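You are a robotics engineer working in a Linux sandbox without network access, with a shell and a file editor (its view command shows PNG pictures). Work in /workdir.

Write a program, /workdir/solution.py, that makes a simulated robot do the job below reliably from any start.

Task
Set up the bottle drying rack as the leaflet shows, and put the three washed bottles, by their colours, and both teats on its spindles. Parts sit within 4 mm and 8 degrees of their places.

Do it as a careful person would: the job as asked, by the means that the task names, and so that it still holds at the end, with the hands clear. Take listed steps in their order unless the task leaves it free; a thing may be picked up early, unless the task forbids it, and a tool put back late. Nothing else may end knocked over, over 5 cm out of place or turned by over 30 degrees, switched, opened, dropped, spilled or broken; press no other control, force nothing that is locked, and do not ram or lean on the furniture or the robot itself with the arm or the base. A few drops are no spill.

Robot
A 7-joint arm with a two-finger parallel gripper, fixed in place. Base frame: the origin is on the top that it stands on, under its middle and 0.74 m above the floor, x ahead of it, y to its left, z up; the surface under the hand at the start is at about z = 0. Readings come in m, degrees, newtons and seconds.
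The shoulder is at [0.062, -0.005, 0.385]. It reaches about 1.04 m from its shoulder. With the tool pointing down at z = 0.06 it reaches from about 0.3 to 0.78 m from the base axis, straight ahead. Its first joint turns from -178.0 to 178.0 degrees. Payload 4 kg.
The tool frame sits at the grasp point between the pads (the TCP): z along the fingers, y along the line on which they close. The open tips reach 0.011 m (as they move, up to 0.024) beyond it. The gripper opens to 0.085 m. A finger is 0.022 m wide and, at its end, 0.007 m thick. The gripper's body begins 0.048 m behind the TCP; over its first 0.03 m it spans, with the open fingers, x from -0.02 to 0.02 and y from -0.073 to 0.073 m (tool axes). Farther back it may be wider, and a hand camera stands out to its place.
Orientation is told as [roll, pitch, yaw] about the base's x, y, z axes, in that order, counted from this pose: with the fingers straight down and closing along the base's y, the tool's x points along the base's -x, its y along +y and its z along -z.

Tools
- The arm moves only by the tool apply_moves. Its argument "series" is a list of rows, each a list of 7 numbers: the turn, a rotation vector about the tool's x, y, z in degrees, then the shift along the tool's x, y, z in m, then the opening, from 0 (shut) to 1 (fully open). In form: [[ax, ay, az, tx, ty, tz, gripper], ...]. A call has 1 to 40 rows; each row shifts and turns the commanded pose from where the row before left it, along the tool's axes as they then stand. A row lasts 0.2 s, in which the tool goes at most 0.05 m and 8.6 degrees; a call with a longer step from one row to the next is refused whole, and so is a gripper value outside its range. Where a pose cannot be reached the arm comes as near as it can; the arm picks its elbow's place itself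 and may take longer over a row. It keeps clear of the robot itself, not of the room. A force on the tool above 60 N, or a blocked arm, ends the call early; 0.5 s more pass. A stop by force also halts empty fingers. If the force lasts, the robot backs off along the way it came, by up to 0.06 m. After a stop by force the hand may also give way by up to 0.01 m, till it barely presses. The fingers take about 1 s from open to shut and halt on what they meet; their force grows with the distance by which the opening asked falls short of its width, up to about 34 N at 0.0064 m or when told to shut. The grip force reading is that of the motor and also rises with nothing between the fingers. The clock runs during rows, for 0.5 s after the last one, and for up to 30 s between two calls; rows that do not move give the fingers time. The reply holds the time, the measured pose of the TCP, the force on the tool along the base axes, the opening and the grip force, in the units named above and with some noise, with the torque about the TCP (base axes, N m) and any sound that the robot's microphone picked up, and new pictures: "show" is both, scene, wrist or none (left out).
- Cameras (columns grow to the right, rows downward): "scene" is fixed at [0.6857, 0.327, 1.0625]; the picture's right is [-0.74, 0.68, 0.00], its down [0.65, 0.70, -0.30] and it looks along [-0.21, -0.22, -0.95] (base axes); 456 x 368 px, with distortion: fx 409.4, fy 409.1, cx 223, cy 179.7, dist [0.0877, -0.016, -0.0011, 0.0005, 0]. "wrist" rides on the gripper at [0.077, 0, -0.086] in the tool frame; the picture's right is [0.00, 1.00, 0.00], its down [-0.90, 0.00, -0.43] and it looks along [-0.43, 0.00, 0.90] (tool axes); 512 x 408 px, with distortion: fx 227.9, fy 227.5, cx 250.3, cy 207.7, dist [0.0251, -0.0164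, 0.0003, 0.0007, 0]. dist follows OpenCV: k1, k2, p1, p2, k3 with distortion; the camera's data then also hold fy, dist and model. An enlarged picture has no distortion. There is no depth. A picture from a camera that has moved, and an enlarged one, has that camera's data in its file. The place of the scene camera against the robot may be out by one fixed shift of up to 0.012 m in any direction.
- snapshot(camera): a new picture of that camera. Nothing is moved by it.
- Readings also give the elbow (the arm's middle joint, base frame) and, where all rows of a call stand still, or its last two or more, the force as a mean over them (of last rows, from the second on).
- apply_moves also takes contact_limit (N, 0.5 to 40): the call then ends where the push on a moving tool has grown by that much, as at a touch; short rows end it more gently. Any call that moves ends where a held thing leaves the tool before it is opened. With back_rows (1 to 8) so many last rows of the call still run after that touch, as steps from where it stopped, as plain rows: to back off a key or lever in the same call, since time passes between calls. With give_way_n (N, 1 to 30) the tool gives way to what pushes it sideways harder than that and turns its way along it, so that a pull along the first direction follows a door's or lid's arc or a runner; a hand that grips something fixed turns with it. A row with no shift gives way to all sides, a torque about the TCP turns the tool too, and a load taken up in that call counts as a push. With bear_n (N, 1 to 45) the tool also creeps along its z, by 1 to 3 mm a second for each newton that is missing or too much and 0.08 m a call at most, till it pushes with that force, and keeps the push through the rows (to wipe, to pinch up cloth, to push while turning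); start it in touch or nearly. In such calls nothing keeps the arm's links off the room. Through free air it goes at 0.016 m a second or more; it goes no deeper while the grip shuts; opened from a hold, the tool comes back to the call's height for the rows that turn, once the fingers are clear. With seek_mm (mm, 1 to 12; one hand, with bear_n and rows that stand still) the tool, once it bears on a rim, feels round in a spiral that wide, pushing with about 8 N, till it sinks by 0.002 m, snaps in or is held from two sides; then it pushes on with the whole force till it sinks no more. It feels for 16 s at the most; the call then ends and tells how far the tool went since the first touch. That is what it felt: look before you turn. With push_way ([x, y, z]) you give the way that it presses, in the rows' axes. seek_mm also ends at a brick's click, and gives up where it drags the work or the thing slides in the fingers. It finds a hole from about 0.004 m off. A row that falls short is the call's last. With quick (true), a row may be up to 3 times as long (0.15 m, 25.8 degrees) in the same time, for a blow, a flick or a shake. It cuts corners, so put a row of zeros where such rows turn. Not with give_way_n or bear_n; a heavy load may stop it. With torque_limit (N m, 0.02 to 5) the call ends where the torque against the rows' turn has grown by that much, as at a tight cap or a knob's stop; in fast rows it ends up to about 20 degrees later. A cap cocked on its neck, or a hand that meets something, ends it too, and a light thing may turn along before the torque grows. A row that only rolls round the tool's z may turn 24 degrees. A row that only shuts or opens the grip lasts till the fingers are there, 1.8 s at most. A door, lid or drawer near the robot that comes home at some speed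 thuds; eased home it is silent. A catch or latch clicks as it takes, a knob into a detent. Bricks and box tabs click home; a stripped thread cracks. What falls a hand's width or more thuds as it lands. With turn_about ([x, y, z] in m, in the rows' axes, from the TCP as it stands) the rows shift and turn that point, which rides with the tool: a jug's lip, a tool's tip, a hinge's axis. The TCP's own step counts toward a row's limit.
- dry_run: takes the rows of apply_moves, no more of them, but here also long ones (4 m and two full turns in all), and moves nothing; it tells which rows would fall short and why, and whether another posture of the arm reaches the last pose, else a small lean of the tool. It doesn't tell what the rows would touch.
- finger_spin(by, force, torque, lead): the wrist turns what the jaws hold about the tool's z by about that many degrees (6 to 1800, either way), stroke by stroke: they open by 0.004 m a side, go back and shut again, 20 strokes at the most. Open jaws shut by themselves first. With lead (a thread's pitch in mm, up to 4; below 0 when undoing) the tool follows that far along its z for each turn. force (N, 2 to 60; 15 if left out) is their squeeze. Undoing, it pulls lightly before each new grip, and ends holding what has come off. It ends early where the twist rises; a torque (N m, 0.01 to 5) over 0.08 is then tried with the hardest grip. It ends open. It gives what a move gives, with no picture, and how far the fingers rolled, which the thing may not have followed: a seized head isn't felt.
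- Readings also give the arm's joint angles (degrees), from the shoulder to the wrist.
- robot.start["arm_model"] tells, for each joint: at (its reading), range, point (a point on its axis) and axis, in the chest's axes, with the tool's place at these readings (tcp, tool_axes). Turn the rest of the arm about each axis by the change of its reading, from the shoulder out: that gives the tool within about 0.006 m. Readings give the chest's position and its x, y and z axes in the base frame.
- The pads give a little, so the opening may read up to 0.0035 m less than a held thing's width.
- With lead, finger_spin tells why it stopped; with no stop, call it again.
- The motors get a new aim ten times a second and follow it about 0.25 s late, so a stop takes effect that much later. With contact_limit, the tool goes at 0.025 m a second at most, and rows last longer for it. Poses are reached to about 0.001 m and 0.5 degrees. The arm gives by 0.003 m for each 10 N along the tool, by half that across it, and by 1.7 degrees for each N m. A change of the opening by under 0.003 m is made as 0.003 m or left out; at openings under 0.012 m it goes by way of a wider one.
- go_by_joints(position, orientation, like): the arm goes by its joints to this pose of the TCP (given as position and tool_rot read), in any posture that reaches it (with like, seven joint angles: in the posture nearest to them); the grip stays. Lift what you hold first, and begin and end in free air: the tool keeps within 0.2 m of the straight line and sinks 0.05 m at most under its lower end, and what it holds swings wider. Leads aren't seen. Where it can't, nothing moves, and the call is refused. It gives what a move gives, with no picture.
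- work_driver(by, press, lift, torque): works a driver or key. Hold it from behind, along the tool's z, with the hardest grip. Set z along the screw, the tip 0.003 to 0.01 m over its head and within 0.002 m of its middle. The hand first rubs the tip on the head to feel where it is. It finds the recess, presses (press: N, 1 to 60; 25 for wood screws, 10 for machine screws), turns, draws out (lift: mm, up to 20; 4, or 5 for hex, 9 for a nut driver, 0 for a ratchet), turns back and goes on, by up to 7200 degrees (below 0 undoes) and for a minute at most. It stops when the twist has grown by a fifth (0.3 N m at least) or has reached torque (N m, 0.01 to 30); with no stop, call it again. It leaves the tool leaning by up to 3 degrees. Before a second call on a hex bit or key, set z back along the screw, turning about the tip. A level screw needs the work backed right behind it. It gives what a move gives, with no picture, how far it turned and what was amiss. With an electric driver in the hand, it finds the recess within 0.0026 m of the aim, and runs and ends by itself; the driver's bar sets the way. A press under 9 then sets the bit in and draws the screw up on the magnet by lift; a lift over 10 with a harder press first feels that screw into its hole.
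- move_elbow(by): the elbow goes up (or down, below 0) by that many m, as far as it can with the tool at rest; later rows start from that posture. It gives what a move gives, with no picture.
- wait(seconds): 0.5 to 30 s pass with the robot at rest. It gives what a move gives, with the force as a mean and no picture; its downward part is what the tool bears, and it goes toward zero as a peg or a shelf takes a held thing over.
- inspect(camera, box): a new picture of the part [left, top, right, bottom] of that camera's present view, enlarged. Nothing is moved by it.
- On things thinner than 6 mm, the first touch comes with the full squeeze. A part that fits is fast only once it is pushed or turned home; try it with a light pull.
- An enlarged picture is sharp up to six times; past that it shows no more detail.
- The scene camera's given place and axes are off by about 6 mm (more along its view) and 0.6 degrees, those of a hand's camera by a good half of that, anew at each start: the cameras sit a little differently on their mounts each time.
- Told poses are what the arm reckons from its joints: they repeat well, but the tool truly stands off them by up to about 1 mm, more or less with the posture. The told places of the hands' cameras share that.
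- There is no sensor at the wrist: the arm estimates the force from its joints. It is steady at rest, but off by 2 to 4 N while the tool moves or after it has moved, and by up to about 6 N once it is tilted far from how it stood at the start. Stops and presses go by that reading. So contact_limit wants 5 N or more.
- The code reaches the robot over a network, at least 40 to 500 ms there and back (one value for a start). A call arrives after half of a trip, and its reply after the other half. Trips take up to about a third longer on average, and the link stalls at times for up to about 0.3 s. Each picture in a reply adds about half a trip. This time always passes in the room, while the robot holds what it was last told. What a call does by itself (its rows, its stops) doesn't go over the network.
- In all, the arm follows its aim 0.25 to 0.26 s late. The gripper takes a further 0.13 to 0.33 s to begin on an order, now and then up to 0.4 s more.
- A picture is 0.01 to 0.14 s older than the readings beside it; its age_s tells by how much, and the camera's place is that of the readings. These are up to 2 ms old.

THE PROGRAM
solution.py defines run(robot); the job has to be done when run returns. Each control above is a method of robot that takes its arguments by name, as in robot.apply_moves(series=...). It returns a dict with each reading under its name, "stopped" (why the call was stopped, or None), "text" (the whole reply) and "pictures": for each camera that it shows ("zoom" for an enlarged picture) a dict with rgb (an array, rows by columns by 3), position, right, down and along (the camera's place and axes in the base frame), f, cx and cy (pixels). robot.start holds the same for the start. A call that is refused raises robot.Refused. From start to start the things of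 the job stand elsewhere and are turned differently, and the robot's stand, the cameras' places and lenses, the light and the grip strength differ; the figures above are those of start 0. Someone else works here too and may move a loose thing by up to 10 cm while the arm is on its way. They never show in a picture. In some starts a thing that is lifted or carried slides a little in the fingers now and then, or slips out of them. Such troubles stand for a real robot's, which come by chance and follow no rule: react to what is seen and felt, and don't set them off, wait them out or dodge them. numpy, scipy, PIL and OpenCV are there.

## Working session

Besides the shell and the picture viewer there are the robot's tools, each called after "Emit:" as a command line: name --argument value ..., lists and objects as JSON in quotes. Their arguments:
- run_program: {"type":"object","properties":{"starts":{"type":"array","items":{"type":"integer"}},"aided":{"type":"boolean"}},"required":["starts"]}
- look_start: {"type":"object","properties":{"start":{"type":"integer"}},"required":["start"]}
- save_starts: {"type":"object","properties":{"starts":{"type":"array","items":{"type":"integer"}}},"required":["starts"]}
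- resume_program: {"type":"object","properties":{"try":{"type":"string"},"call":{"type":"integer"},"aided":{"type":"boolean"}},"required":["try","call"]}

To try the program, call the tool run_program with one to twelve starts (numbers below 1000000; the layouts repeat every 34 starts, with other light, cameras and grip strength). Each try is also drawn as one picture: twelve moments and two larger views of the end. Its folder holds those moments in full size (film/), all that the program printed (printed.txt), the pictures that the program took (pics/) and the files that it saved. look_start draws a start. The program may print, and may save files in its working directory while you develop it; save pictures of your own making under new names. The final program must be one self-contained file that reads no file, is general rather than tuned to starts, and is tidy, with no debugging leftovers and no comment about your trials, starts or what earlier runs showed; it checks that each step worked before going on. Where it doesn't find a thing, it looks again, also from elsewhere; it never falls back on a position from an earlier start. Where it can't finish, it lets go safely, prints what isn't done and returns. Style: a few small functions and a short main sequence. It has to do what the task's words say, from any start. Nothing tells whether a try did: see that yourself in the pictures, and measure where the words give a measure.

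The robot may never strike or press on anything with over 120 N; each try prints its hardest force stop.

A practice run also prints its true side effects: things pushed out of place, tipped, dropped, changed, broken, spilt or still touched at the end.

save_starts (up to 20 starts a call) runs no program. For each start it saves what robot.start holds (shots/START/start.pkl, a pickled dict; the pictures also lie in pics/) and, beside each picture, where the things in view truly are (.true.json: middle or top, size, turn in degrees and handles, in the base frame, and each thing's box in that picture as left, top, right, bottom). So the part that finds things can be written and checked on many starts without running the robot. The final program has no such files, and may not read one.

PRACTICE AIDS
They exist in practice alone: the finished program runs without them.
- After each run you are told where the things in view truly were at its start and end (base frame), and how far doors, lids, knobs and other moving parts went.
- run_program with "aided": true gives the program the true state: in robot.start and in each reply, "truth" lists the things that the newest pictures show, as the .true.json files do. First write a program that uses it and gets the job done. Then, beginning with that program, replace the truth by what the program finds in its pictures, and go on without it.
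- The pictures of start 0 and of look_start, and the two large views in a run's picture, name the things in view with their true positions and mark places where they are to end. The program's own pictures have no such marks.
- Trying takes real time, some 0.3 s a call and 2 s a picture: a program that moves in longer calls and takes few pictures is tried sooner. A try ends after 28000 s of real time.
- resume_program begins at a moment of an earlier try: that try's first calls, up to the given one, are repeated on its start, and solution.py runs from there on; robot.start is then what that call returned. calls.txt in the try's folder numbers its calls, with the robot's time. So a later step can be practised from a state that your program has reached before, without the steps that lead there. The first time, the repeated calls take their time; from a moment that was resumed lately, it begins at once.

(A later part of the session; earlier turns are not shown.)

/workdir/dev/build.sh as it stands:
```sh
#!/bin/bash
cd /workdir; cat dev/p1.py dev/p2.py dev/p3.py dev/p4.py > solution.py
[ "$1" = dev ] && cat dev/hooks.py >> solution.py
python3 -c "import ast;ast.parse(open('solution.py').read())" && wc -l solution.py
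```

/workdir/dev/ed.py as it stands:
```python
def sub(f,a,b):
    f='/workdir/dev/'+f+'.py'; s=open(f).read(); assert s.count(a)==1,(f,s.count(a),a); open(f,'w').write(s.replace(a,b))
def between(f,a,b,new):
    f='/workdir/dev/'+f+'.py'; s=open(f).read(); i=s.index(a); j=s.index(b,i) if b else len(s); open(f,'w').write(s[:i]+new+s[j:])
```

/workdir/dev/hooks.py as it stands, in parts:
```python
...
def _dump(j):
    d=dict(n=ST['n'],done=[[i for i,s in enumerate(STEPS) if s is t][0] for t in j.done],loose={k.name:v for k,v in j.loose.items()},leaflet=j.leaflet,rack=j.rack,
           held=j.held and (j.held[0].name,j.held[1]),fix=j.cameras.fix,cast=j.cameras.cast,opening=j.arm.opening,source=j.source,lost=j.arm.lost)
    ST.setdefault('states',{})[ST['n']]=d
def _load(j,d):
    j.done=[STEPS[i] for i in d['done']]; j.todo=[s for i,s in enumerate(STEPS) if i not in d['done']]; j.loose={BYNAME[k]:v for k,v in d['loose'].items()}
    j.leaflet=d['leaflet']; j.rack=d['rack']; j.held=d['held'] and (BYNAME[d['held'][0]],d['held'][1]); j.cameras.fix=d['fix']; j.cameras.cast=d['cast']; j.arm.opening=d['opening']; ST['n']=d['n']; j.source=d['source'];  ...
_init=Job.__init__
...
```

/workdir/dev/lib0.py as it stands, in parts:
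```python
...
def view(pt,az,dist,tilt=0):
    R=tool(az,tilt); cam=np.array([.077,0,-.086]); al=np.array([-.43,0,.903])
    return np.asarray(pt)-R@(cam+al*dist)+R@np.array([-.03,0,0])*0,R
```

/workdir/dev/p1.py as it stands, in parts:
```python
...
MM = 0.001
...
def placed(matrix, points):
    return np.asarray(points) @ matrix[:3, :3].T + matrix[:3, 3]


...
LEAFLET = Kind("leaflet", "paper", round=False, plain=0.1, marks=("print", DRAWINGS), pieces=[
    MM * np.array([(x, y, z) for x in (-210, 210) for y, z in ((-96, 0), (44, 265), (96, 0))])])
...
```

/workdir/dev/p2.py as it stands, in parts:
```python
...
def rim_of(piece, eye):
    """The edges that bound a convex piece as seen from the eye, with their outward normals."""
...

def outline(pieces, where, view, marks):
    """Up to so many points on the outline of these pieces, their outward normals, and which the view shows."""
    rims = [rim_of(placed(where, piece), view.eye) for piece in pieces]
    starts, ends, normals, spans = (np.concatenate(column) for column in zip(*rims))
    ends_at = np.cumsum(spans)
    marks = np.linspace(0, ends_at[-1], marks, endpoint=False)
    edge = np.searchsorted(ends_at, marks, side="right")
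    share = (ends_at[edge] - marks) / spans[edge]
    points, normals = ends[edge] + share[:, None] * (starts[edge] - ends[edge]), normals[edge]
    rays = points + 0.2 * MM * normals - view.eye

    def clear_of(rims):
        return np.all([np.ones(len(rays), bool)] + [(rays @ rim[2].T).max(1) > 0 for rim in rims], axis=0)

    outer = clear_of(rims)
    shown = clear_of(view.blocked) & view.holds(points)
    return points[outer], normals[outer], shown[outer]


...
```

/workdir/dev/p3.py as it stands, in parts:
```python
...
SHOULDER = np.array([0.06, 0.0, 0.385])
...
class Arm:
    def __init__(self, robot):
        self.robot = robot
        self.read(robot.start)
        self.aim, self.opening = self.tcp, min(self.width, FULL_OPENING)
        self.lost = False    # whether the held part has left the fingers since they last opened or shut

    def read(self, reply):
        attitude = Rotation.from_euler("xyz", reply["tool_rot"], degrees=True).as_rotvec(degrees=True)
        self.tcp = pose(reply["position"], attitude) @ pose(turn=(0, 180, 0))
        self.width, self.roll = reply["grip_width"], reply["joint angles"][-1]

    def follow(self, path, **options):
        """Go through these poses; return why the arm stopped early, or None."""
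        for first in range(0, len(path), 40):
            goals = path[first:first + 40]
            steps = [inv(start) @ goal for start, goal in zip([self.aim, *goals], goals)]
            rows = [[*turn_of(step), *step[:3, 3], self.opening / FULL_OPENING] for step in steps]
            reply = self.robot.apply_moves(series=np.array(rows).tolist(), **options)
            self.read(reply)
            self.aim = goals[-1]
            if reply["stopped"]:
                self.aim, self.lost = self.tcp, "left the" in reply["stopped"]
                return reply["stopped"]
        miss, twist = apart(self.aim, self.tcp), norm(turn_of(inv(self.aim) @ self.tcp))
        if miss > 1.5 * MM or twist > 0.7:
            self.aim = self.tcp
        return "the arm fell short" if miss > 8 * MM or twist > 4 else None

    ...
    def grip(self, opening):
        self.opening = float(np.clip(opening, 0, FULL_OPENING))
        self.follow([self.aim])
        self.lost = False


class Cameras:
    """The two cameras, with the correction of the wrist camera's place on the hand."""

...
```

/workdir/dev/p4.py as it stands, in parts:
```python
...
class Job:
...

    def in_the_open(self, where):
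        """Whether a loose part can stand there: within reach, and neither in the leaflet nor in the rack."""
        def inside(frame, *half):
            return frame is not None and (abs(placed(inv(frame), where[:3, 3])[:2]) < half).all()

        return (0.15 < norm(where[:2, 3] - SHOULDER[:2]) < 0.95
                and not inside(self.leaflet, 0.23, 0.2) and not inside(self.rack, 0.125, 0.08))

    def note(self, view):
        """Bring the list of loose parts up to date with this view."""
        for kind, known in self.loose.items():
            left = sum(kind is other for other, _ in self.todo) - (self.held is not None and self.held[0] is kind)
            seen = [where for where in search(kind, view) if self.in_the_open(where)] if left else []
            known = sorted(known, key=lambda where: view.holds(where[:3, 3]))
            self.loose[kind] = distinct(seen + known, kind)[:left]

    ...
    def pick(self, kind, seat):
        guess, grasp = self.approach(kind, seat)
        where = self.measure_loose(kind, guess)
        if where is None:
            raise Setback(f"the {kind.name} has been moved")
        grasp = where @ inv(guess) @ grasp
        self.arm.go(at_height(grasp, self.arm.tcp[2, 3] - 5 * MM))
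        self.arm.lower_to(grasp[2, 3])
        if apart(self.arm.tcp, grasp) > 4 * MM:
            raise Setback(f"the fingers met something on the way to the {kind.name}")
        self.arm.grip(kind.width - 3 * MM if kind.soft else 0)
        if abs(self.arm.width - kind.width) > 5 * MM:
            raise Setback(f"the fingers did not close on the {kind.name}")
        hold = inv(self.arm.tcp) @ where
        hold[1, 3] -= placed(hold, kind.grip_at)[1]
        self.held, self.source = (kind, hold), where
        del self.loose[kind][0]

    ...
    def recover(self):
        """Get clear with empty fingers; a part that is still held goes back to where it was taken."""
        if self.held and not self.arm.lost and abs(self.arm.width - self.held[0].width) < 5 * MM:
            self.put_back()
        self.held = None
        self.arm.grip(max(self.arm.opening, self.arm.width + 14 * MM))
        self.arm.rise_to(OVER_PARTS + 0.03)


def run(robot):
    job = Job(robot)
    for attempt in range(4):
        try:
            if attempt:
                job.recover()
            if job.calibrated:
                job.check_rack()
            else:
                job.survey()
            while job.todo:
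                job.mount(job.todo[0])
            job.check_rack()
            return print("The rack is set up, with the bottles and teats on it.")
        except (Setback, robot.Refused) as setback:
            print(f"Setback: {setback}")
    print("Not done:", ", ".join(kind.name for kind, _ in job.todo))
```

View /workdir/v/s.png

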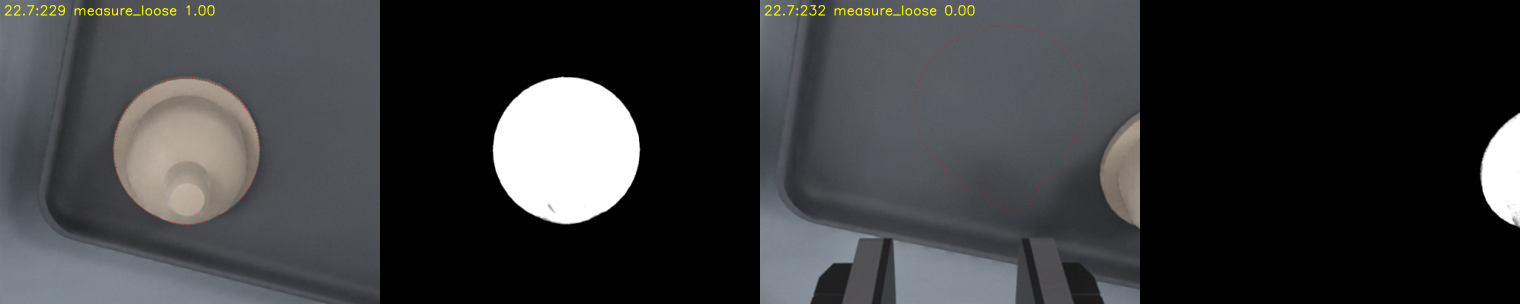

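```bash
cd /workdir; python3 - <<'E'
exec(open('/workdir/dev/ed.py').read())
between('p4','    def in_the_open(','    def note(','''    def in_the_open(self, where, view):
        """Whether the view can show a loose part there: within reach, not in the rack, not behind the leaflet."""
        def inside(frame, *half):
            return frame is not None and (abs(placed(inv(frame), where[:3, 3])[:2]) < half).all()

        if self.leaflet is not None:
            if not clear_of([rim_of(placed(self.leaflet, LEAFLET.points), view.eye)], [where[:3, 3] - view.eye]):
                return False
        return (0.15 < norm(where[:2, 3] - SHOULDER[:2]) < 0.95
                and not inside(self.leaflet, 0.21, 0.11) and not inside(self.rack, 0.125, 0.08))

''')
sub('p4','if self.in_the_open(where)]','if self.in_the_open(where, view)]')
sub('p2','''
    def clear_of(rims):
        return np.all([np.ones(len(rays), bool)] + [(rays @ rim[2].T).max(1) > 0 for rim in rims], axis=0)

    outer = clear_of(rims)
    shown = clear_of(view.blocked) & view.holds(points)
''','''    outer = clear_of(rims, rays)
    shown = clear_of(view.blocked, rays) & view.holds(points)
''')
sub('p2','''def outline(''','''def clear_of(rims, rays):
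    """Which of the rays from the eye pass outside all these rims."""
    return np.all([np.ones(len(rays), bool)] + [(rays @ rim[2].T).max(1) > 0 for rim in rims], axis=0)


def outline(''')
sub('p4','''        if abs(self.arm.width - kind.width) > 5 * MM:
''','''        if not self.arm.holds(kind.width):
''')
sub('p4','if self.held and not self.arm.lost and abs(self.arm.width - self.held[0].width) < 5 * MM:','if self.held and self.arm.holds(self.held[0].width):')
sub('p3','''        self.lost = False    # whether the held part has left the fingers since they last opened or shut
''','')
sub('p3','''self.aim, self.lost = self.tcp, "left the" in reply["stopped"]''','self.aim = self.tcp')
sub('p3','''        self.follow([self.aim])
        self.lost = False
''','''        self.follow([self.aim])

    def holds(self, width):
        """Whether the fingers are kept apart by a thing of about this width."""
        return self.width - self.opening > 1.1 * MM and abs(self.width - width) < 5 * MM
''')
sub('hooks',",lost=j.arm.lost","")
sub('hooks',"; j.arm.lost=d['lost']","")
sub('p4','for attempt in range(4)','for attempt in range(6)')
E
bash dev/build.sh dev
```

```text
1042 solution.py
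```

Emit:
run_program --starts '[24,1,2,5,6,8,9,11]' --aided true

```text
start 24: the program ran to its end; ended at 422 s after 305 calls; force stops 0; side effects: none; picture: runs/023_start24/film.png
truly, at the start (base frame, m): white drip base middle [0.49, -0.188, 0.013], turned 1.0 degrees; green rack grate middle [0.189, -0.21, 0.022], turned 90.0 degrees; tall white spindle middle [0.684, -0.286, 0.051], turned 0.0 degrees; tall white spindle middle [0.684, -0.21, 0.051], turned 0.0 degrees; tall white spindle middle [0.684, -0.134, 0.051], turned 0.0 degrees; short purple spindle middle [0.305, -0.296, 0.028], turned 0.0 degrees; short purple spindle middle [0.305, -0.242, 0.028], turned 0.0 degrees; washed pink bottle middle [0.911, -0.176, 0.054], turned -60.0 degrees; washed blue bottle middle [0.774, -0.152, 0.058], turned -125.0 degrees; washed yellow bottle middle [0.777, -0.286, 0.058], turned 0.0 degrees; washed silicone teat middle [0.305, -0.186, 0.025], turned 0.0 degrees; washed silicone teat middle [0.305, -0.126, 0.025], turned 0.0 degrees; bottle rack leaflet middle [0.519, 0.044, 0.133], turned -2.0 degrees
truly, at the end (base frame, m): white drip base middle [0.491, -0.187, 0.013], turned 2.0 degrees; green rack grate middle [0.492, -0.178, 0.031], turned 2.0 degrees; tall white spindle middle [0.565, -0.148, 0.068], turned 62.0 degrees; tall white spindle middle [0.417, -0.154, 0.068], turned 121.0 degrees; tall white spindle middle [0.491, -0.151, 0.068], turned 92.0 degrees; short purple spindle middle [0.555, -0.209, 0.045], turned -14.0 degrees; short purple spindle middle [0.431, -0.213, 0.045], turned -27.0 degrees; washed pink bottle middle [0.417, -0.155, 0.083], turned -103.0 degrees; washed blue bottle middle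 [0.491, -0.152, 0.083], turned -121.0 degrees; washed yellow bottle middle [0.564, -0.147, 0.083], turned 2.0 degrees; washed silicone teat middle [0.431, -0.213, 0.081], turned 4.0 degrees; washed silicone teat middle [0.555, -0.208, 0.081], turned -16.0 degrees; bottle rack leaflet middle [0.519, 0.044, 0.133], turned -2.0 degrees; grate tray middle [0.233, -0.21, 0.007], turned 0.0 degrees; washed bottle tray middle [0.732, -0.21, 0.007], turned 0.0 degrees
[170] slide pink bottle [-1.8  1.3 12. ] tilt 10 fit err [-3.   5.6  4.5] lean 0.7/10 0.76
[175] slide pink bottle [-1.6  0.6 10.2] tilt 11 fit err [-2.3  5.1  6.2] lean 0.5/11 0.70
[182] slide pink bottle [0.2 0.3 8.5] tilt 10 fit err [-4.2  6.5 -2.5] lean 1.0/10 1.00
[187] slide pink bottle [ 7.1 -0.1  1.7] tilt 8 fit err [-3.6  5.3 -2. ] lean 0.3/8 0.98
[195] slide pink bottle [ 6.1 -0.2  0.8] tilt 5 fit err [-3.1  4.4 -2.1] lean 0.5/5 0.98
[284] slide teat [1.2 0.9 7.1] tilt 0 fit err [ 0.  -0.6  3.5] lean 1.3/0 0.95
[305] The rack is set up, with the bottles and teats on it.
[305] end t 418.1 done 11 jams short9@139 short9@144 pink92@172 pink28@179 pink84@184 pink18@192

start 1: the program ran to its end; ended at 531 s after 348 calls; force stops 0; side effects: none; picture: runs/023_start1/film.png
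truly, at the start (base frame, m): white drip base middle [0.41, -0.266, 0.013], turned 8.0 degrees; green rack grate middle [0.089, -0.31, 0.022], turned 90.0 degrees; tall white spindle middle [0.609, -0.389, 0.051], turned 0.0 degrees; tall white spindle middle [0.641, -0.311, 0.051], turned -53.0 degrees; tall white spindle middle [0.609, -0.237, 0.051], turned 0.0 degrees; short purple spindle middle [0.205, -0.396, 0.028], turned 0.0 degrees; short purple spindle middle [0.205, -0.342, 0.028], turned 0.0 degrees; washed pink bottle middle [0.78, -0.328, 0.054], turned 160.0 degrees; washed blue bottle middle [0.733, -0.233, 0.058], turned -139.0 degrees; washed yellow bottle middle [0.702, -0.389, 0.058], turned 0.0 degrees; washed silicone teat middle [0.205, -0.286, 0.025], turned 0.0 degrees; washed silicone teat middle [0.205, -0.226, 0.025], turned 0.0 degrees; grate tray middle [0.133, -0.31, 0.007], turned 0.0 degrees; washed bottle tray middle [0.657, -0.313, 0.007], turned 0.0 degrees; bottle rack leaflet middle [0.384, -0.021, 0.133], turned -3.0 degrees
truly, at the end (base frame, m): white drip base middle [0.409, -0.268, 0.013], turned 7.0 degrees; green rack grate middle [0.407, -0.258, 0.031], turned 7.0 degrees; tall white spindle middle [0.33, -0.241, 0.068], turned 52.0 degrees; tall white spindle middle [0.477, -0.223, 0.068], turned 45.0 degrees; tall white spindle middle [0.404, -0.232, 0.068], turned -98.0 degrees; short purple spindle middle [0.478, -0.292, 0.05], turned 25.0 degrees; short purple spindle middle [0.349, -0.299, 0.045], turned -8.0 degrees; washed pink bottle middle [0.78, -0.328, 0.054], turned 160.0 degrees; washed blue bottle middle [0.733, -0.233, 0.058], turned -139.0 degrees; washed yellow bottle middle [0.702, -0.389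, 0.058], turned 0.0 degrees; washed silicone teat middle [0.205, -0.286, 0.025], turned 0.0 degrees; washed silicone teat middle [0.205, -0.226, 0.025], turned 0.0 degrees; bottle rack leaflet middle [0.384, -0.021, 0.133], turned -3.0 degrees
[164] slide short spindle [-0.8 -0.7 -0.7] tilt 4 fit err [-1.1  0.1 -1.5] lean 0.5/4 0.95
[172] slide short spindle [ 0.9 -0.  -2.2] tilt 5 fit err [-1.   1.1 -2.6] lean 0.6/5 0.94
[177] slide short spindle [ 1.6 -1.2 -1.5] tilt 5 fit err [-2.1  0.8 -1.6] lean 0.8/5 0.94
[184] slide short spindle [ 1.1 -1.2 -2.2] tilt 7 fit err [-2.6  1.3 -3.1] lean 0.4/7 0.89
[190] slide short spindle [ 1.8 -0.6 -3.7] tilt 10 fit err [-2.7  2.5 -4.8] lean 0.4/10 0.87
[196] slide short spindle [ 3.4 -1.1 -4.5] tilt 13 fit err [-4.7  4.  -6.2] lean 0.6/13 0.84
[204] Setback: the short spindle may not sit right
[232] Setback: the short spindle is not on its seat
[261] Setback: no short spindle was found within reach
[290] Setback: no short spindle was found within reach
[319] Setback: no short spindle was found within reach
[348] Setback: no short spindle was found within reach
[348] Not done: short spindle, pink bottle, blue bottle, yellow bottle, teat, teat
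[348] end t 530.2 done 5 jams short10@116 short10@146 short10@153 short9@161 short9@169 short7@174 short8@181 short8@187 short5@193 short4@200

start 2: the program ran to its end; ended at 428 s after 293 calls; force stops 0; side effects: none; picture: runs/023_start2/film.png
truly, at the start (base frame, m): white drip base middle [0.497, -0.014, 0.013], turned 143.0 degrees; green rack grate middle [0.722, -0.213, 0.022], turned -135.0 degrees; tall white spindle middle [0.426, 0.191, 0.051], turned 135.0 degrees; tall white spindle middle [0.332, 0.19, 0.051], turned -143.0 degrees; tall white spindle middle [0.318, 0.083, 0.051], turned 135.0 degrees; short purple spindle middle [0.701, -0.07, 0.028], turned 135.0 degrees; short purple spindle middle [0.663, -0.108, 0.028], turned 135.0 degrees; washed pink bottle middle [0.22, 0.271, 0.054], turned 153.0 degrees; washed blue bottle middle [0.233, 0.163, 0.058], turned -91.0 degrees; washed yellow bottle middle [0.283, 0.361, 0.054], turned -132.0 degrees; washed silicone teat middle [0.623, -0.148, 0.025], turned 135.0 degrees; washed silicone teat middle [0.581, -0.19, 0.025], turned 135.0 degrees; washed bottle tray middle [0.338, 0.171, 0.007], turned 135.0 degrees; bottle rack leaflet middle [0.313, -0.238, 0.133], turned 127.0 degrees
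truly, at the end (base frame, m): white drip base middle [0.497, -0.014, 0.013], turned 143.0 degrees; green rack grate middle [0.491, -0.024, 0.031], turned 143.0 degrees; tall white spindle middle [0.416, -0.001, 0.068], turned 144.0 degrees; tall white spindle middle [0.475, -0.046, 0.068], turned -165.0 degrees; tall white spindle middle [0.533, -0.09, 0.068], turned 106.0 degrees; short purple spindle middle [0.462, 0.04, 0.045], turned -173.0 degrees; short purple spindle middle [0.56, -0.035, 0.045], turned -97.0 degrees; washed pink bottle middle [0.534, -0.092, 0.083], turned 25.0 degrees; washed blue bottle middle [0.477, -0.046, 0.083], turned 82.0 degrees; washed yellow bottle middle [0.415, -0.002, 0.083], turned -79.0 degrees; washed silicone teat middle [0.56, -0.036, 0.081], turned -160.0 degrees; washed silicone teat middle [0.461, 0.04, 0.081], turned -172.0 degrees; bottle rack leaflet middle [0.313, -0.238, 0.133], turned 127.0 degrees; washed bottle tray middle [0.338, 0.171, 0.007], turned 135.0 degrees; grate tray middle [0.691, -0.182, 0.007], turned 135.0 degrees
[219] Setback: the fingers did not close on the teat
[293] The rack is set up, with the bottles and teats on it.
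[293] end t 423.4 done 11 jams tall5@95

start 5: the program ran to its end; ended at 438 s after 358 calls; force stops 0; side effects: rack teat1 is still touched; picture: runs/023_start5/film.png
truly, at the start (base frame, m): white drip base middle [0.442, -0.249, 0.013], turned 0.0 degrees; green rack grate middle [0.139, -0.26, 0.022], turned 90.0 degrees; tall white spindle middle [0.634, -0.336, 0.051], turned 0.0 degrees; tall white spindle middle [0.662, -0.262, 0.051], turned -176.0 degrees; tall white spindle middle [0.666, -0.169, 0.051], turned -127.0 degrees; short purple spindle middle [0.255, -0.346, 0.028], turned 0.0 degrees; short purple spindle middle [0.255, -0.292, 0.028], turned 0.0 degrees; washed pink bottle middle [0.849, -0.266, 0.054], turned -125.0 degrees; washed blue bottle middle [0.754, -0.172, 0.058], turned -1.0 degrees; washed yellow bottle middle [0.727, -0.336, 0.058], turned 0.0 degrees; washed silicone teat middle [0.255, -0.236, 0.025], turned 0.0 degrees; washed silicone teat middle [0.255, -0.176, 0.025], turned 0.0 degrees; grate tray middle [0.183, -0.26, 0.007], turned 0.0 degrees
truly, at the end (base frame, m): white drip base middle [0.442, -0.249, 0.013], turned 0.0 degrees; green rack grate middle [0.443, -0.24, 0.031], turned 0.0 degrees; tall white spindle middle [0.37, -0.212, 0.068], turned 66.0 degrees; tall white spindle middle [0.444, -0.213, 0.068], turned -86.0 degrees; tall white spindle middle [0.518, -0.213, 0.068], turned -67.0 degrees; short purple spindle middle [0.505, -0.273, 0.045], turned 15.0 degrees; short purple spindle middle [0.381, -0.272, 0.045], turned -29.0 degrees; washed pink bottle middle [0.37, -0.213, 0.083], turned -169.0 degrees; washed blue bottle middle [0.445, -0.214, 0.083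], turned -1.0 degrees; washed yellow bottle middle [0.519, -0.213, 0.083], turned 16.0 degrees; washed silicone teat middle [0.381, -0.273, 0.081], turned 4.0 degrees; washed silicone teat middle [0.258, -0.175, 0.025], turned 0.0 degrees; grate tray middle [0.183, -0.26, 0.007], turned 0.0 degrees; bottle rack leaflet middle [0.342, 0.03, 0.133], turned -3.0 degrees; washed bottle tray middle [0.682, -0.26, 0.007], turned 0.0 degrees
[124] Setback: the short spindle has been moved
[258] Setback: the fingers did not close on the teat
[283] Setback: the fingers did not close on the teat
[308] Setback: the fingers did not close on the teat
[333] Setback: the fingers did not close on the teat
[358] Setback: the fingers did not close on the teat
[358] Not done: teat
[358] end t 438.2 done 10 jams

start 6: the program ran to its end; ended at 82 s after 65 calls; force stops 0; side effects: none; picture: runs/023_start6/film.png
truly, at the start (base frame, m): white drip base middle [0.46, 0.36, 0.013], turned 180.0 degrees; green rack grate middle [0.761, 0.36, 0.022], turned -90.0 degrees; tall white spindle middle [0.266, 0.436, 0.051], turned 180.0 degrees; tall white spindle middle [0.266, 0.36, 0.051], turned 180.0 degrees; tall white spindle middle [0.266, 0.284, 0.051], turned 180.0 degrees; short purple spindle middle [0.645, 0.446, 0.028], turned -180.0 degrees; short purple spindle middle [0.645, 0.392, 0.028], turned -180.0 degrees; washed pink bottle middle [0.186, 0.356, 0.058], turned -77.0 degrees; washed blue bottle middle [0.173, 0.284, 0.058], turned 180.0 degrees; washed yellow bottle middle [0.065, 0.479, 0.054], turned 28.0 degrees; washed silicone teat middle [0.645, 0.336, 0.025], turned 180.0 degrees; washed silicone teat middle [0.645, 0.276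, 0.025], turned 180.0 degrees; bottle rack leaflet middle [0.36, 0.028, 0.133], turned 174.0 degrees
truly, at the end (base frame, m): white drip base middle [0.46, 0.36, 0.013], turned 180.0 degrees; green rack grate middle [0.761, 0.36, 0.022], turned -90.0 degrees; tall white spindle middle [0.266, 0.436, 0.051], turned 180.0 degrees; tall white spindle middle [0.266, 0.36, 0.051], turned 180.0 degrees; tall white spindle middle [0.266, 0.284, 0.051], turned 180.0 degrees; short purple spindle middle [0.645, 0.446, 0.028], turned -180.0 degrees; short purple spindle middle [0.645, 0.392, 0.028], turned -180.0 degrees; washed pink bottle middle [0.186, 0.356, 0.058], turned -77.0 degrees; washed blue bottle middle [0.173, 0.284, 0.058], turned 180.0 degrees; washed yellow bottle middle [0.065, 0.479, 0.054], turned 28.0 degrees; washed silicone teat middle [0.645, 0.336, 0.025], turned 180.0 degrees; washed silicone teat middle [0.645, 0.276, 0.025], turned 180.0 degrees; washed bottle tray middle [0.218, 0.36, 0.007], turned 180.0 degrees; bottle rack leaflet middle [0.36, 0.028, 0.133], turned 174.0 degrees; grate tray middle [0.717, 0.36, 0.007], turned 180.0 degrees
[19] Setback: no grate was found within reach
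[29] Setback: no grate was found within reach
[38] Setback: no grate was found within reach
[47] Setback: no grate was found within reach
[56] Setback: no grate was found within reach
[65] Setback: no grate was found within reach
[65] Not done: grate, tall spindle, tall spindle, tall spindle, short spindle, short spindle, pink bottle, blue bottle, yellow bottle, teat, teat
[65] end t 76.5 done 0 jams

start 8: the program ran to its end; ended at 559 s after 348 calls; force stops 0; side effects: rack bottle2 is still touched; picture: runs/023_start8/film.png
truly, at the start (base frame, m): white drip base middle [0.442, -0.303, 0.013], turned 4.0 degrees; green rack grate middle [0.139, -0.31, 0.022], turned 90.0 degrees; tall white spindle middle [0.634, -0.386, 0.051], turned 0.0 degrees; tall white spindle middle [0.658, -0.299, 0.051], turned 164.0 degrees; tall white spindle middle [0.648, -0.221, 0.051], turned 116.0 degrees; short purple spindle middle [0.255, -0.396, 0.028], turned 0.0 degrees; short purple spindle middle [0.255, -0.342, 0.028], turned 0.0 degrees; washed pink bottle middle [0.727, -0.31, 0.058], turned 0.0 degrees; washed blue bottle middle [0.758, -0.219, 0.058], turned -151.0 degrees; washed yellow bottle middle [0.804, -0.417, 0.054], turned 63.0 degrees; washed silicone teat middle [0.255, -0.286, 0.025], turned 0.0 degrees; washed silicone teat middle [0.255, -0.226, 0.025], turned 0.0 degrees; bottle rack leaflet middle [0.52, -0.042, 0.133], turned -8.0 degrees; washed bottle tray middle [0.682, -0.31, 0.007], turned 0.0 degrees
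truly, at the end (base frame, m): white drip base middle [0.442, -0.302, 0.013], turned 4.0 degrees; green rack grate middle [0.441, -0.292, 0.031], turned 4.0 degrees; tall white spindle middle [0.365, -0.269, 0.068], turned -10.0 degrees; tall white spindle middle [0.439, -0.264, 0.068], turned -73.0 degrees; tall white spindle middle [0.512, -0.259, 0.068], turned -166.0 degrees; short purple spindle middle [0.504, -0.32, 0.045], turned 3.0 degrees; short purple spindle middle [0.381, -0.329, 0.045], turned -26.0 degrees; washed pink bottle middle [0.363, -0.268, 0.083], turned 19.0 degrees; washed blue bottle middle [0.438, -0.263, 0.083], turned -161.0 degrees; washed yellow bottle middle [0.513, -0.26, 0.206], turned 83.0 degrees; washed silicone teat middle [0.255, -0.286, 0.025], turned 0.0 degrees; washed silicone teat middle [0.255, -0.226, 0.025], turned 0.0 degrees; bottle rack leaflet middle [0.52, -0.042, 0.133], turned -8.0 degrees; washed bottle tray middle [0.682, -0.31, 0.007], turned 0.0 degrees; grate tray middle [0.183, -0.31, 0.007], turned 0.0 degrees
[193] Setback: the rack is not where it was
[224] Setback: the rack is not where it was
[255] Setback: the rack is not where it was
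[286] Setback: the rack is not where it was
[317] Setback: the rack is not where it was
[348] Setback: the rack is not where it was
[348] Not done: yellow bottle, teat, teat
[348] end t 558.3 done 8 jams

start 9: the program ran to its end; ended at 562 s after 359 calls; force stops 0; side effects: rack teat0 is still touched; picture: runs/023_start9/film.png
truly, at the start (base frame, m): white drip base middle [0.392, -0.277, 0.013], turned 5.0 degrees; green rack grate middle [0.089, -0.31, 0.022], turned 90.0 degrees; tall white spindle middle [0.625, -0.378, 0.051], turned 10.0 degrees; tall white spindle middle [0.612, -0.303, 0.051], turned 10.0 degrees; tall white spindle middle [0.599, -0.228, 0.051], turned 10.0 degrees; short purple spindle middle [0.205, -0.396, 0.028], turned 0.0 degrees; short purple spindle middle [0.205, -0.342, 0.028], turned 0.0 degrees; washed pink bottle middle [0.704, -0.287, 0.058], turned 10.0 degrees; washed blue bottle middle [0.691, -0.212, 0.058], turned 10.0 degrees; washed yellow bottle middle [0.717, -0.362, 0.058], turned 10.0 degrees; washed silicone teat middle [0.205, -0.286, 0.025], turned 0.0 degrees; washed silicone teat middle [0.205, -0.226, 0.025], turned 0.0 degrees; grate tray middle [0.133, -0.31, 0.007], turned 0.0 degrees
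truly, at the end (base frame, m): white drip base middle [0.392, -0.277, 0.013], turned 5.0 degrees; green rack grate middle [0.39, -0.268, 0.031], turned 5.0 degrees; tall white spindle middle [0.314, -0.247, 0.068], turned 30.0 degrees; tall white spindle middle [0.462, -0.236, 0.068], turned 75.0 degrees; tall white spindle middle [0.388, -0.242, 0.068], turned -135.0 degrees; short purple spindle middle [0.454, -0.296, 0.045], turned 35.0 degrees; short purple spindle middle [0.331, -0.306, 0.045], turned -10.0 degrees; washed pink bottle middle [0.313, -0.247, 0.083], turned 13.0 degrees; washed blue bottle middle [0.389, -0.243, 0.083], turned 1.0 degrees; washed yellow bottle middle [0.461, -0.236, 0.083], turned 14.0 degrees; washed silicone teat middle [0.202, -0.287, 0.025], turned -1.0 degrees; washed silicone teat middle [0.331, -0.306, 0.081], turned 111.0 degrees; grate tray middle [0.132, -0.311, 0.007], turned 0.0 degrees; bottle rack leaflet middle [0.389, -0.002, 0.133], turned 12.0 degrees
[212] Setback: the fingers did not close on the teat
[257] Setback: the fingers did not close on the teat
[282] Setback: the fingers did not close on the teat
[308] t=498.3 STOP stopped in row 3: the held thing left the tool; the commanded pose is now the measured one [ 204.2 -287.2  117.8]
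[308] Setback: stopped in row 3: the held thing left the tool; the commanded pose is now the measured one
[334] Setback: the fingers did not close on the teat
[359] Setback: the fingers did not close on the teat
[359] Not done: teat
[359] end t 562.1 done 10 jams

start 11: the program ran to its end; ended at 417 s after 268 calls; force stops 0; side effects: none; picture: runs/023_start11/film.png
truly, at the start (base frame, m): white drip base middle [0.494, -0.013, 0.013], turned 129.0 degrees; green rack grate middle [0.722, -0.213, 0.022], turned -135.0 degrees; tall white spindle middle [0.426, 0.191, 0.051], turned 135.0 degrees; tall white spindle middle [0.372, 0.137, 0.051], turned 135.0 degrees; tall white spindle middle [0.318, 0.084, 0.051], turned 135.0 degrees; short purple spindle middle [0.701, -0.07, 0.028], turned 135.0 degrees; short purple spindle middle [0.663, -0.108, 0.028], turned 135.0 degrees; washed pink bottle middle [0.306, 0.203, 0.058], turned 135.0 degrees; washed blue bottle middle [0.17, 0.242, 0.054], turned -166.0 degrees; washed yellow bottle middle [0.287, 0.293, 0.054], turned 55.0 degrees; washed silicone teat middle [0.623, -0.148, 0.025], turned 135.0 degrees; washed silicone teat middle [0.581, -0.19, 0.025], turned 135.0 degrees; bottle rack leaflet middle [0.292, -0.261, 0.133], turned 136.0 degrees; grate tray middle [0.691, -0.181, 0.007], turned 135.0 degrees
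truly, at the end (base frame, m): white drip base middle [0.494, -0.013, 0.013], turned 129.0 degrees; green rack grate middle [0.487, -0.018, 0.031], turned 129.0 degrees; tall white spindle middle [0.513, -0.093, 0.068], turned 99.0 degrees; tall white spindle middle [0.467, -0.035, 0.068], turned 133.0 degrees; tall white spindle middle [0.42, 0.023, 0.068], turned 143.0 degrees; short purple spindle middle [0.552, -0.046, 0.045], turned 118.0 degrees; short purple spindle middle [0.474, 0.051, 0.045], turned 157.0 degrees; washed pink bottle middle [0.514, -0.093, 0.083], turned 158.0 degrees; washed blue bottle middle [0.467, -0.033, 0.083], turned -53.0 degrees; washed yellow bottle middle [0.421, 0.024, 0.083], turned 114.0 degrees; washed silicone teat middle [0.552, -0.046, 0.081], turned -178.0 degrees; washed silicone teat middle [0.473, 0.05, 0.081], turned 156.0 degrees; washed bottle tray middle [0.338, 0.171, 0.007], turned 135.0 degrees; bottle rack leaflet middle [0.292, -0.261, 0.133], turned 136.0 degrees; grate tray middle [0.691, -0.181, 0.007], turned 135.0 degrees
[268] The rack is set up, with the bottles and teats on it.
[268] end t 410.0 done 11 jams tall9@73
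```

```bash
cd /workdir; for s in 2 5 9 11 24; do echo "-- $s"; sed -n '/== teat/,$p' runs/023_start$s/dev.txt | grep -A1 "lower left" | grep -v "^--" | cut -c1-105 | paste - - | grep -v "grip 2[0-9]" | awk '{print $4,$(NF-1),$NF}' | tr '\n' ';'; grep -h "grip 2[56]" runs/023_start$s/dev.txt | head -1; done; grep -n "" runs/023_start1/dev.txt | sed -n '/\[140\]/,/\[178\]/p' | cut -c1-135;  grep "\[19[0-3]\]" runs/023_start8/dev.txt | cut -c1-135
```

```text
-- 2
0.8 10.0 11.4;-0.8 10.4 3.9;-0.0 10.4 6.3;  [54] grip 26.0 0.0
-- 5
0.0 10.8 5.8;0.5 9.6 1.8;1.2 10.0 8.1;0.3 10.0 8.2;0.6 10.0 7.9;0.9 10.0 7.6;  [50] grip 25.6 0.1
-- 9
-0.0 the teat;-0.2 10.8 9.0;-0.5 the teat;0.0 the teat;-0.4 10.3 10.2;0.2 9.6 10.5;0.2 9.6 15.0;  [51] grip 25.9 0.0
-- 11
0.3 11.1 4.3;0.7 10.8 5.0;  [54] grip 26.4 0.1
-- 24
-0.0 10.8 6.1;0.6 10.8 5.4;  [53] grip 26.3 0.0
85:  [140] measure_rack  grate         sup 0.96 moved [ 0.1  0.4 -0.9] err [ 0.1 -0.7 -0.9] lean 0.2/0 yaw -0.3
86:  [141] measure_held  short spindle sup 0.97 moved [-0.2  1.3  0.3] err [-0.1 -1.  -0.7] lean 0.6/1
87:  [145] settle 4 miss(tool) [-0.3  0.1  0.7]
88:  [146] lower left 13.3 F [-0.2, -0.6, -0.5] stop True stance [-34.5 503.5  74.2 -17.5  -0.6  -0.3] j7 -33.8
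89:  [148] measure_rack  grate         sup 0.97 moved [-0.2 -0.3 -0.8] err [-0.1 -1.  -0.8] lean 0.2/0 yaw -0.2
90:  [149] measure_held  short spindle sup 0.98 moved [-0.3  0.3 -0.1] err [-0.1 -0.9 -0.6] lean 0.6/1
91:  [152] settle 3 miss(tool) [-0.2  0.1 -0.1]
92:  [153] lower left 13.1 F [-1.1, -1.2, -1.9] stop True stance [-34.6 504.3  74.1 -17.5  -0.1  -0.2] j7 -32.8
93:  [155] measure_rack  grate         sup 0.96 moved [-0.1  0.  -0.9] err [-0.2 -1.  -0.9] lean 0.2/0 yaw -0.3
94:  [156] measure_held  short spindle sup 0.99 moved [-0.6  0.7 -0.4] err [-0.5 -0.5 -1.2] lean 0.5/2
95:  [160] settle 4 miss(tool) [-0.1 -0.4 -0.2]
96:  [161] lower left 12.1 F [-0.6, 0.9, -0.5] stop True stance [-34.6 504.6  73.5 -17.4  -0.4  -0.7] j7 -32.9
97:  [163] measure_rack  grate         sup 0.97 moved [-0.4  1.  -0.7] err [ 0.4 -1.  -0.7] lean 0.2/0 yaw 0.2
98:  [164] measure_held  short spindle sup 0.95 moved [-1.1  1.2 -0.8] err [-1.1  0.1 -1.5] lean 0.5/4
99:slide short spindle [-0.8 -0.7 -0.7] tilt 4 fit err [-1.1  0.1 -1.5] lean 0.5/4 0.95
100:  [168] settle 4 miss(tool) [ 0.2 -0.3 -0.1]
101:  [169] lower left 12.3 F [-1.1, -0.9, -0.3] stop True stance [-34.6 506.6  74.5 -17.9  -0.4  -0.7] j7 -32.7
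102:  [171] measure_rack  grate         sup 0.97 moved [-0.1 -0.1 -0.9] err [ 0.3 -1.1 -0.9] lean 0.2/0 yaw 0.2
103:  [172] measure_held  short spindle sup 0.94 moved [-0.4  0.5 -0.4] err [-1.   1.1 -2.6] lean 0.6/5
104:slide short spindle [ 0.9 -0.  -2.2] tilt 5 fit err [-1.   1.1 -2.6] lean 0.6/5 0.94
105:  [173] settle 1 miss(tool) [ 0.4  0.3 -0.3]
106:  [174] lower left 10.2 F [-1.1, 0.3, -1.6] stop True stance [-34.7 505.5  72.9 -17.8  -0.   -0.6] j7 -31.8
107:  [176] measure_rack  grate         sup 0.93 moved [ 0.1 -0.4 -0.5] err [ 0.4 -1.5 -0.5] lean 0.2/0 yaw -0.1
108:  [177] measure_held  short spindle sup 0.94 moved [-0.2  0.3 -0.1] err [-2.1  0.8 -1.6] lean 0.8/5
109:slide short spindle [ 1.6 -1.2 -1.5] tilt 5 fit err [-2.1  0.8 -1.6] lean 0.8/5 0.94
110:  [180] settle 3 miss(tool) [0.3 0.1 0.2]
111:  [181] lower left 10.7 F [-1.4, -0.1, -1.0] stop True stance [-34.7 507.   73.5 -18.3  -0.2  -0.7] j7 -31.8
112:  [183] measure_rack  grate         sup 0.92 moved [ 0.   0.1 -0.7] err [ 0.4 -1.4 -0.7] lean 0.2/0 yaw -0.1
113:  [184] measure_held  short spindle sup 0.89 moved [-1.   1.1 -0.9] err [-2.6  1.3 -3.1] lean 0.4/7
114:slide short spindle [ 1.1 -1.2 -2.2] tilt 7 fit err [-2.6  1.3 -3.1] lean 0.4/7 0.89
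115:  [186] settle 2 miss(tool) [-0.1  0.4 -0.7]
116:  [187] lower left 11.0 F [-1.7, -0.9, -0.2] stop True stance [-35.  508.5  74.7 -17.5   0.2  -0.9] j7 -30.5
117:  [189] measure_rack  grate         sup 0.97 moved [-0.1 -0.2 -0.9] err [ 0.3 -1.6 -0.9] lean 0.1/0 yaw 0.0
118:  [190] measure_held  short spindle sup 0.87 moved [-1.2  1.5 -1.1] err [-2.7  2.5 -4.8] lean 0.4/10
119:slide short spindle [ 1.8 -0.6 -3.7] tilt 10 fit err [-2.7  2.5 -4.8] lean 0.4/10 0.87
120:  [192] settle 2 miss(tool) [ 0.2 -0.2  0.5]
121:  [193] lower left 8.0 F [0.2, -1.2, -1.6] stop True stance [-34.8 509.9  72.8 -18.2   0.2  -0.9] j7 -30.5
122:  [195] measure_rack  grate         sup 0.97 moved [-0.  -0.1 -0.7] err [ 0.2 -1.7 -0.7] lean 0.1/0 yaw 0.0
123:  [196] measure_held  short spindle sup 0.84 moved [-1.8  2.2 -1.7] err [-4.7  4.  -6.2] lean 0.6/13
124:slide short spindle [ 3.4 -1.1 -4.5] tilt 13 fit err [-4.7  4.  -6.2] lean 0.6/13 0.84
125:  [199] settle 3 miss(tool) [0.4 0.2 0.6]
126:  [200] lower left 7.3 F [-1.4, -1.1, 1.0] stop True stance [-35.1 513.9  73.9 -17.4  -0.1  -1.5] j7 -30.0
127:  [201] grip 52.4 0.0
128:  [203] measure_rack  grate         sup 0.92 moved [-0.1 -0.  -0.8] err [ 0.1 -1.7 -0.8] lean 0.2/0 yaw -0.1
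129:  [204] sits          short spindle sup 0.53 moved [  5.7 -10.3   1.5] err [ 0.8 -3.6 -3.6] lean 1.2/26
130:Setback: the short spindle may not sit right
131:  [205] grip 66.4 0.0
132:  [208] measure_rack  drip base     sup 0.95 moved [1.2 0.1 0.4] err [ 0.6 -1.6 -0.1] lean 0.2/0 yaw 0.2
133:  [209] measure_rack  drip base     sup 0.95 moved [-0.1  0.   0.4] err [ 0.5 -1.5 -0.1] lean 0.1/0 yaw 0.2
134:  [210] sits          grate         sup 0.74 moved [-0.7 -0.7  0.3] err [ 0.6 -2.4  0.3] lean 0.5/0 yaw -0.2
135:  [211] measure_rack  grate         sup 0.79 moved [-0.7 -0.8  0. ] err [ 0.6 -2.4  0. ] lean 0.1/0 yaw -0.1
136:  [212] sits          tall spindle  sup 0.90 moved [-0.3  0.1 -0.1] err [ 1.  -1.4  0. ] lean 0.5/0
137:  [213] measure_rack  grate         sup 0.77 moved [0.  0.1 0.1] err [ 0.6 -2.3  0.1] lean 0.1/0 yaw -0.1
138:  [214] sits          tall spindle  sup 0.81 moved [-0.6 -0.2  0.6] err [-0.5 -0.7  0.6] lean 1.2/0
139:  [215] measure_rack  grate         sup 0.78 moved [ 0.  -0.   0.1] err [ 0.6 -2.3  0.1] lean 0.1/0 yaw -0.1
140:  [216] sits          tall spindle  sup 0.75 moved [-0.6 -0.   0.2] err [ 0.2 -0.4  0. ] lean 1.6/0
141:  [217] measure_rack  grate         sup 0.75 moved [-0.   0.   0.1] err [ 0.6 -2.3  0.1] lean 0.1/0 yaw -0.2
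142:  [218] sits          short spindle sup 0.97 moved [-0.5 -0.2  0.7] err [ 0.6 -1.5  0.8] lean 0.3/0
143:  [219] measure_rack  grate         sup 0.79 moved [ 0.  -0.3  0.2] err [ 0.7 -2.6  0.2] lean 0.1/0 yaw -0.0
144:  [220] sits          short spindle sup 0.70 moved [  7.9 -11.7   0.2] err [ 2.9 -5.6 -4.9] lean 0.5/26
145:  [222] measure_rack  drip base     sup 0.95 moved [0.7 1.4 0.2] err [ 0.6 -1.1 -0.3] lean 0.1/0 yaw 0.2
146:  [223] measure_rack  grate         sup 0.87 moved [-0.9  0.2 -0.2] err [ 0.5 -1.  -0.2] lean 0.0/0 yaw -0.2
147:  [224] sits          short spindle sup 0.36 moved [  7.2 -11.8   0.1] err [ 2.3 -4.3 -4.9] lean 0.4/26
148:  [226] measure_rack  drip base     sup 0.96 moved [ 0.3 -0.6  0.4] err [-0.  -1.5 -0.1] lean 0.0/0 yaw 0.2
149:  [227] measure_rack  grate         sup 0.83 moved [-0.5 -1.   0.2] err [ 0.3 -2.6  0.2] lean 0.1/0 yaw -0.0
150:  [228] sits          short spindle sup 0.32 moved [  7.8 -10.5  -0.1] err [ 2.3 -4.5 -5.2] lean 1.1/26
151:  [230] measure_rack  drip base     sup 0.96 moved [0.7 1.6 0.5] err [ 0.3 -0.9 -0. ] lean 0.0/0 yaw 0.2
152:  [231] measure_rack  grate         sup 0.90 moved [-0.7 -0.3 -0.4] err [ 0.3 -1.3 -0.4] lean 0.0/0 yaw -0.1
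153:  [232] sits          short spindle sup 0.37 moved [  8.  -12.3  -0. ] err [ 2.9 -4.9 -5.1] lean 0.3/26
154:Setback: the short spindle is not on its seat
155:  [233] grip 80.4 0.1
156:  [235] measure_rack  drip base     sup 0.96 moved [ 1.1 -0.2  0.2] err [ 0.6 -1.4 -0.3] lean 0.1/0 yaw 0.2
157:  [236] measure_rack  drip base     sup 0.96 moved [-0.  -0.   0.2] err [ 0.6 -1.5 -0.3] lean 0.1/0 yaw 0.2
158:  [237] sits          grate         sup 0.72 moved [-0.7 -0.6  0.1] err [ 0.7 -2.3  0.1] lean 0.4/0 yaw -0.2
159:  [238] measure_rack  grate         sup 0.71 moved [-0.7 -0.6 -0. ] err [ 0.7 -2.1 -0. ] lean 0.1/0 yaw -0.2
160:  [239] sits          tall spindle  sup 0.90 moved [-0.4 -0.1 -0.2] err [ 1.  -1.3 -0.2] lean 0.5/0
161:  [240] measure_rack  grate         sup 0.72 moved [-0.   0.  -0.1] err [ 0.7 -2.1 -0.1] lean 0.0/0 yaw -0.2
162:  [241] sits          tall spindle  sup 0.82 moved [-0.6 -0.2  0.1] err [-0.1 -1.8  0.1] lean 0.4/0
163:  [242] measure_rack  grate         sup 0.71 moved [ 0.  -0.  -0.1] err [ 0.7 -2.1 -0.1] lean 0.0/0 yaw -0.2
164:  [243] sits          tall spindle  sup 0.80 moved [-0.6 -0.1 -0. ] err [ 0.2 -1.7 -0.1] lean 0.2/0
165:  [244] measure_rack  grate         sup 0.72 moved [ 0.   0.  -0.1] err [ 0.7 -2.1 -0.1] lean 0.0/0 yaw -0.2
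166:  [245] sits          short spindle sup 0.97 moved [-0.3 -0.3  0.7] err [ 0.7 -1.4  0.7] lean 0.3/0
167:== short spindle t=355.4 call 245
168:Setback: no short spindle was found within reach
169:  [264] measure_rack  drip base     sup 0.95 moved [0.5 0.4 0.2] err [ 0.4 -1.6 -0.3] lean 0.1/0 yaw 0.2
170:  [265] measure_rack  drip base     sup 0.95 moved [ 0.  -0.   0.2] err [ 0.4 -1.7 -0.3] lean 0.1/0 yaw 0.2
171:  [266] sits          grate         sup 0.73 moved [-0.7 -0.5  0.1] err [ 0.5 -2.4  0.1] lean 0.5/0 yaw -0.3
172:  [267] measure_rack  grate         sup 0.75 moved [-0.7 -0.7  0. ] err [ 0.5 -2.4  0. ] lean 0.1/0 yaw -0.2
173:  [268] sits          tall spindle  sup 0.89 moved [-0.4  0.  -0.2] err [ 0.9 -1.5 -0.1] lean 0.5/0
174:  [269] measure_rack  grate         sup 0.75 moved [0.  0.  0.1] err [ 0.5 -2.4  0.1] lean 0.1/0 yaw -0.2
175:  [270] sits          tall spindle  sup 0.80 moved [-0.6 -0.1  0.3] err [-0.5 -0.9  0.3] lean 1.0/0
176:  [271] measure_rack  grate         sup 0.75 moved [-0.  0.  0.] err [ 0.5 -2.4  0. ] lean 0.1/0 yaw -0.2
177:  [272] sits          tall spindle  sup 0.77 moved [-0.5 -0.   0.1] err [ 0.1 -0.8  0. ] lean 1.3/0
178:  [273] measure_rack  grate         sup 0.75 moved [ 0.1 -0.   0. ] err [ 0.6 -2.4  0. ] lean 0.1/0 yaw -0.2
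179:  [274] sits          short spindle sup 0.98 moved [-0.4 -0.1  0.6] err [ 0.6 -1.6  0.6] lean 0.3/0
180:== short spindle t=402.2 call 274
181:Setback: no short spindle was found within reach
182:  [293] measure_rack  drip base     sup 0.95 moved [0.5 0.8 0.4] err [ 0.4 -1.5 -0.1] lean 0.1/0 yaw 0.2
183:  [294] measure_rack  drip base     sup 0.96 moved [-0.   0.   0.4] err [ 0.4 -1.5 -0.2] lean 0.1/0 yaw 0.2
184:  [295] sits          grate         sup 0.74 moved [-0.7 -0.6  0.3] err [ 0.4 -2.3  0.3] lean 0.5/0 yaw -0.3
185:  [296] measure_rack  grate         sup 0.73 moved [-0.7 -0.6  0.1] err [ 0.4 -2.2  0.1] lean 0.1/0 yaw -0.2
186:  [297] sits          tall spindle  sup 0.89 moved [-0.3 -0.2 -0.1] err [ 0.8 -1.4  0. ] lean 0.5/0
187:  [298] measure_rack  grate         sup 0.78 moved [ 0.  -0.1  0.2] err [ 0.5 -2.4  0.2] lean 0.1/0 yaw -0.1
188:  [299] sits          tall spindle  sup 0.78 moved [-0.6 -0.1  0.5] err [-0.6 -0.8  0.5] lean 1.1/0
189:  [300] measure_rack  grate         sup 0.77 moved [ 0.  -0.1  0.2] err [ 0.5 -2.5  0.2] lean 0.1/0 yaw -0.1
190:  [301] sits          tall spindle  sup 0.77 moved [-0.6  0.1  0.3] err [ 0.  -0.6  0.3] lean 1.4/0
191:  [302] measure_rack  grate         sup 0.75 moved [-0.   0.1  0.1] err [ 0.5 -2.3  0.1] lean 0.1/0 yaw -0.2
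192:  [303] sits          short spindle sup 0.97 moved [-0.4 -0.1  0.8] err [ 0.5 -1.4  0.8] lean 0.2/0
193:== short spindle t=446.7 call 303
194:Setback: no short spindle was found within reach
195:  [322] measure_rack  drip base     sup 0.96 moved [0.9 0.5 0.1] err [ 0.6 -1.7 -0.4] lean 0.1/0 yaw 0.2
196:  [323] measure_rack  drip base     sup 0.95 moved [-0.   0.   0.1] err [ 0.6 -1.7 -0.4] lean 0.1/0 yaw 0.2
197:  [324] sits          grate         sup 0.73 moved [-0.6 -0.6 -0.1] err [ 0.7 -2.5 -0.1] lean 0.6/0 yaw -0.2
198:  [325] measure_rack  grate         sup 0.73 moved [-0.6 -0.6 -0.1] err [ 0.7 -2.4 -0.1] lean 0.1/0 yaw -0.2
199:  [326] sits          tall spindle  sup 0.89 moved [-0.4 -0.1 -0.4] err [ 1.  -1.5 -0.3] lean 0.5/0
200:  [327] measure_rack  grate         sup 0.74 moved [ 0.  -0.1 -0. ] err [ 0.7 -2.5 -0. ] lean 0.1/0 yaw -0.2
201:  [328] sits          tall spindle  sup 0.79 moved [-0.7 -0.1  0.2] err [-0.3 -1.   0.2] lean 1.0/0
202:  [329] measure_rack  grate         sup 0.74 moved [ 0.  0. -0.] err [ 0.7 -2.5 -0. ] lean 0.1/0 yaw -0.2
203:  [330] sits          tall spindle  sup 0.73 moved [-0.7  0.1 -0.1] err [ 0.2 -0.8 -0. ] lean 1.3/0
204:  [331] measure_rack  grate         sup 0.74 moved [ 0. -0. -0.] err [ 0.7 -2.5 -0. ] lean 0.2/0 yaw -0.2
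205:  [332] sits          short spindle sup 0.97 moved [-0.4 -0.1  0.6] err [ 0.7 -1.6  0.5] lean 0.2/0
206:== short spindle t=491.4 call 332
207:Setback: no short spindle was found within reach
208:Not done: short spindle, pink bottle, blue bottle, yellow bottle, teat, teat
209:end t 530.2 done 5 jams short10@116 short10@146 short10@153 short9@161 short9@169 short7@174 short8@181 short8@187 short5@193 short
  [190] lower left 0.1 F [1.1, 0.6, 0.3] stop False stance [-29.3 851.   93.7   0.6   0.1 -34. ] j7 13.2
  [191] grip 51.9 20.5
  [193] measure_rack  grate         sup 0.37 moved [ 0.6  0.3 -0.5] err [-1.8  1.7 -0.5] lean 0.4/0 yaw -0.5
```

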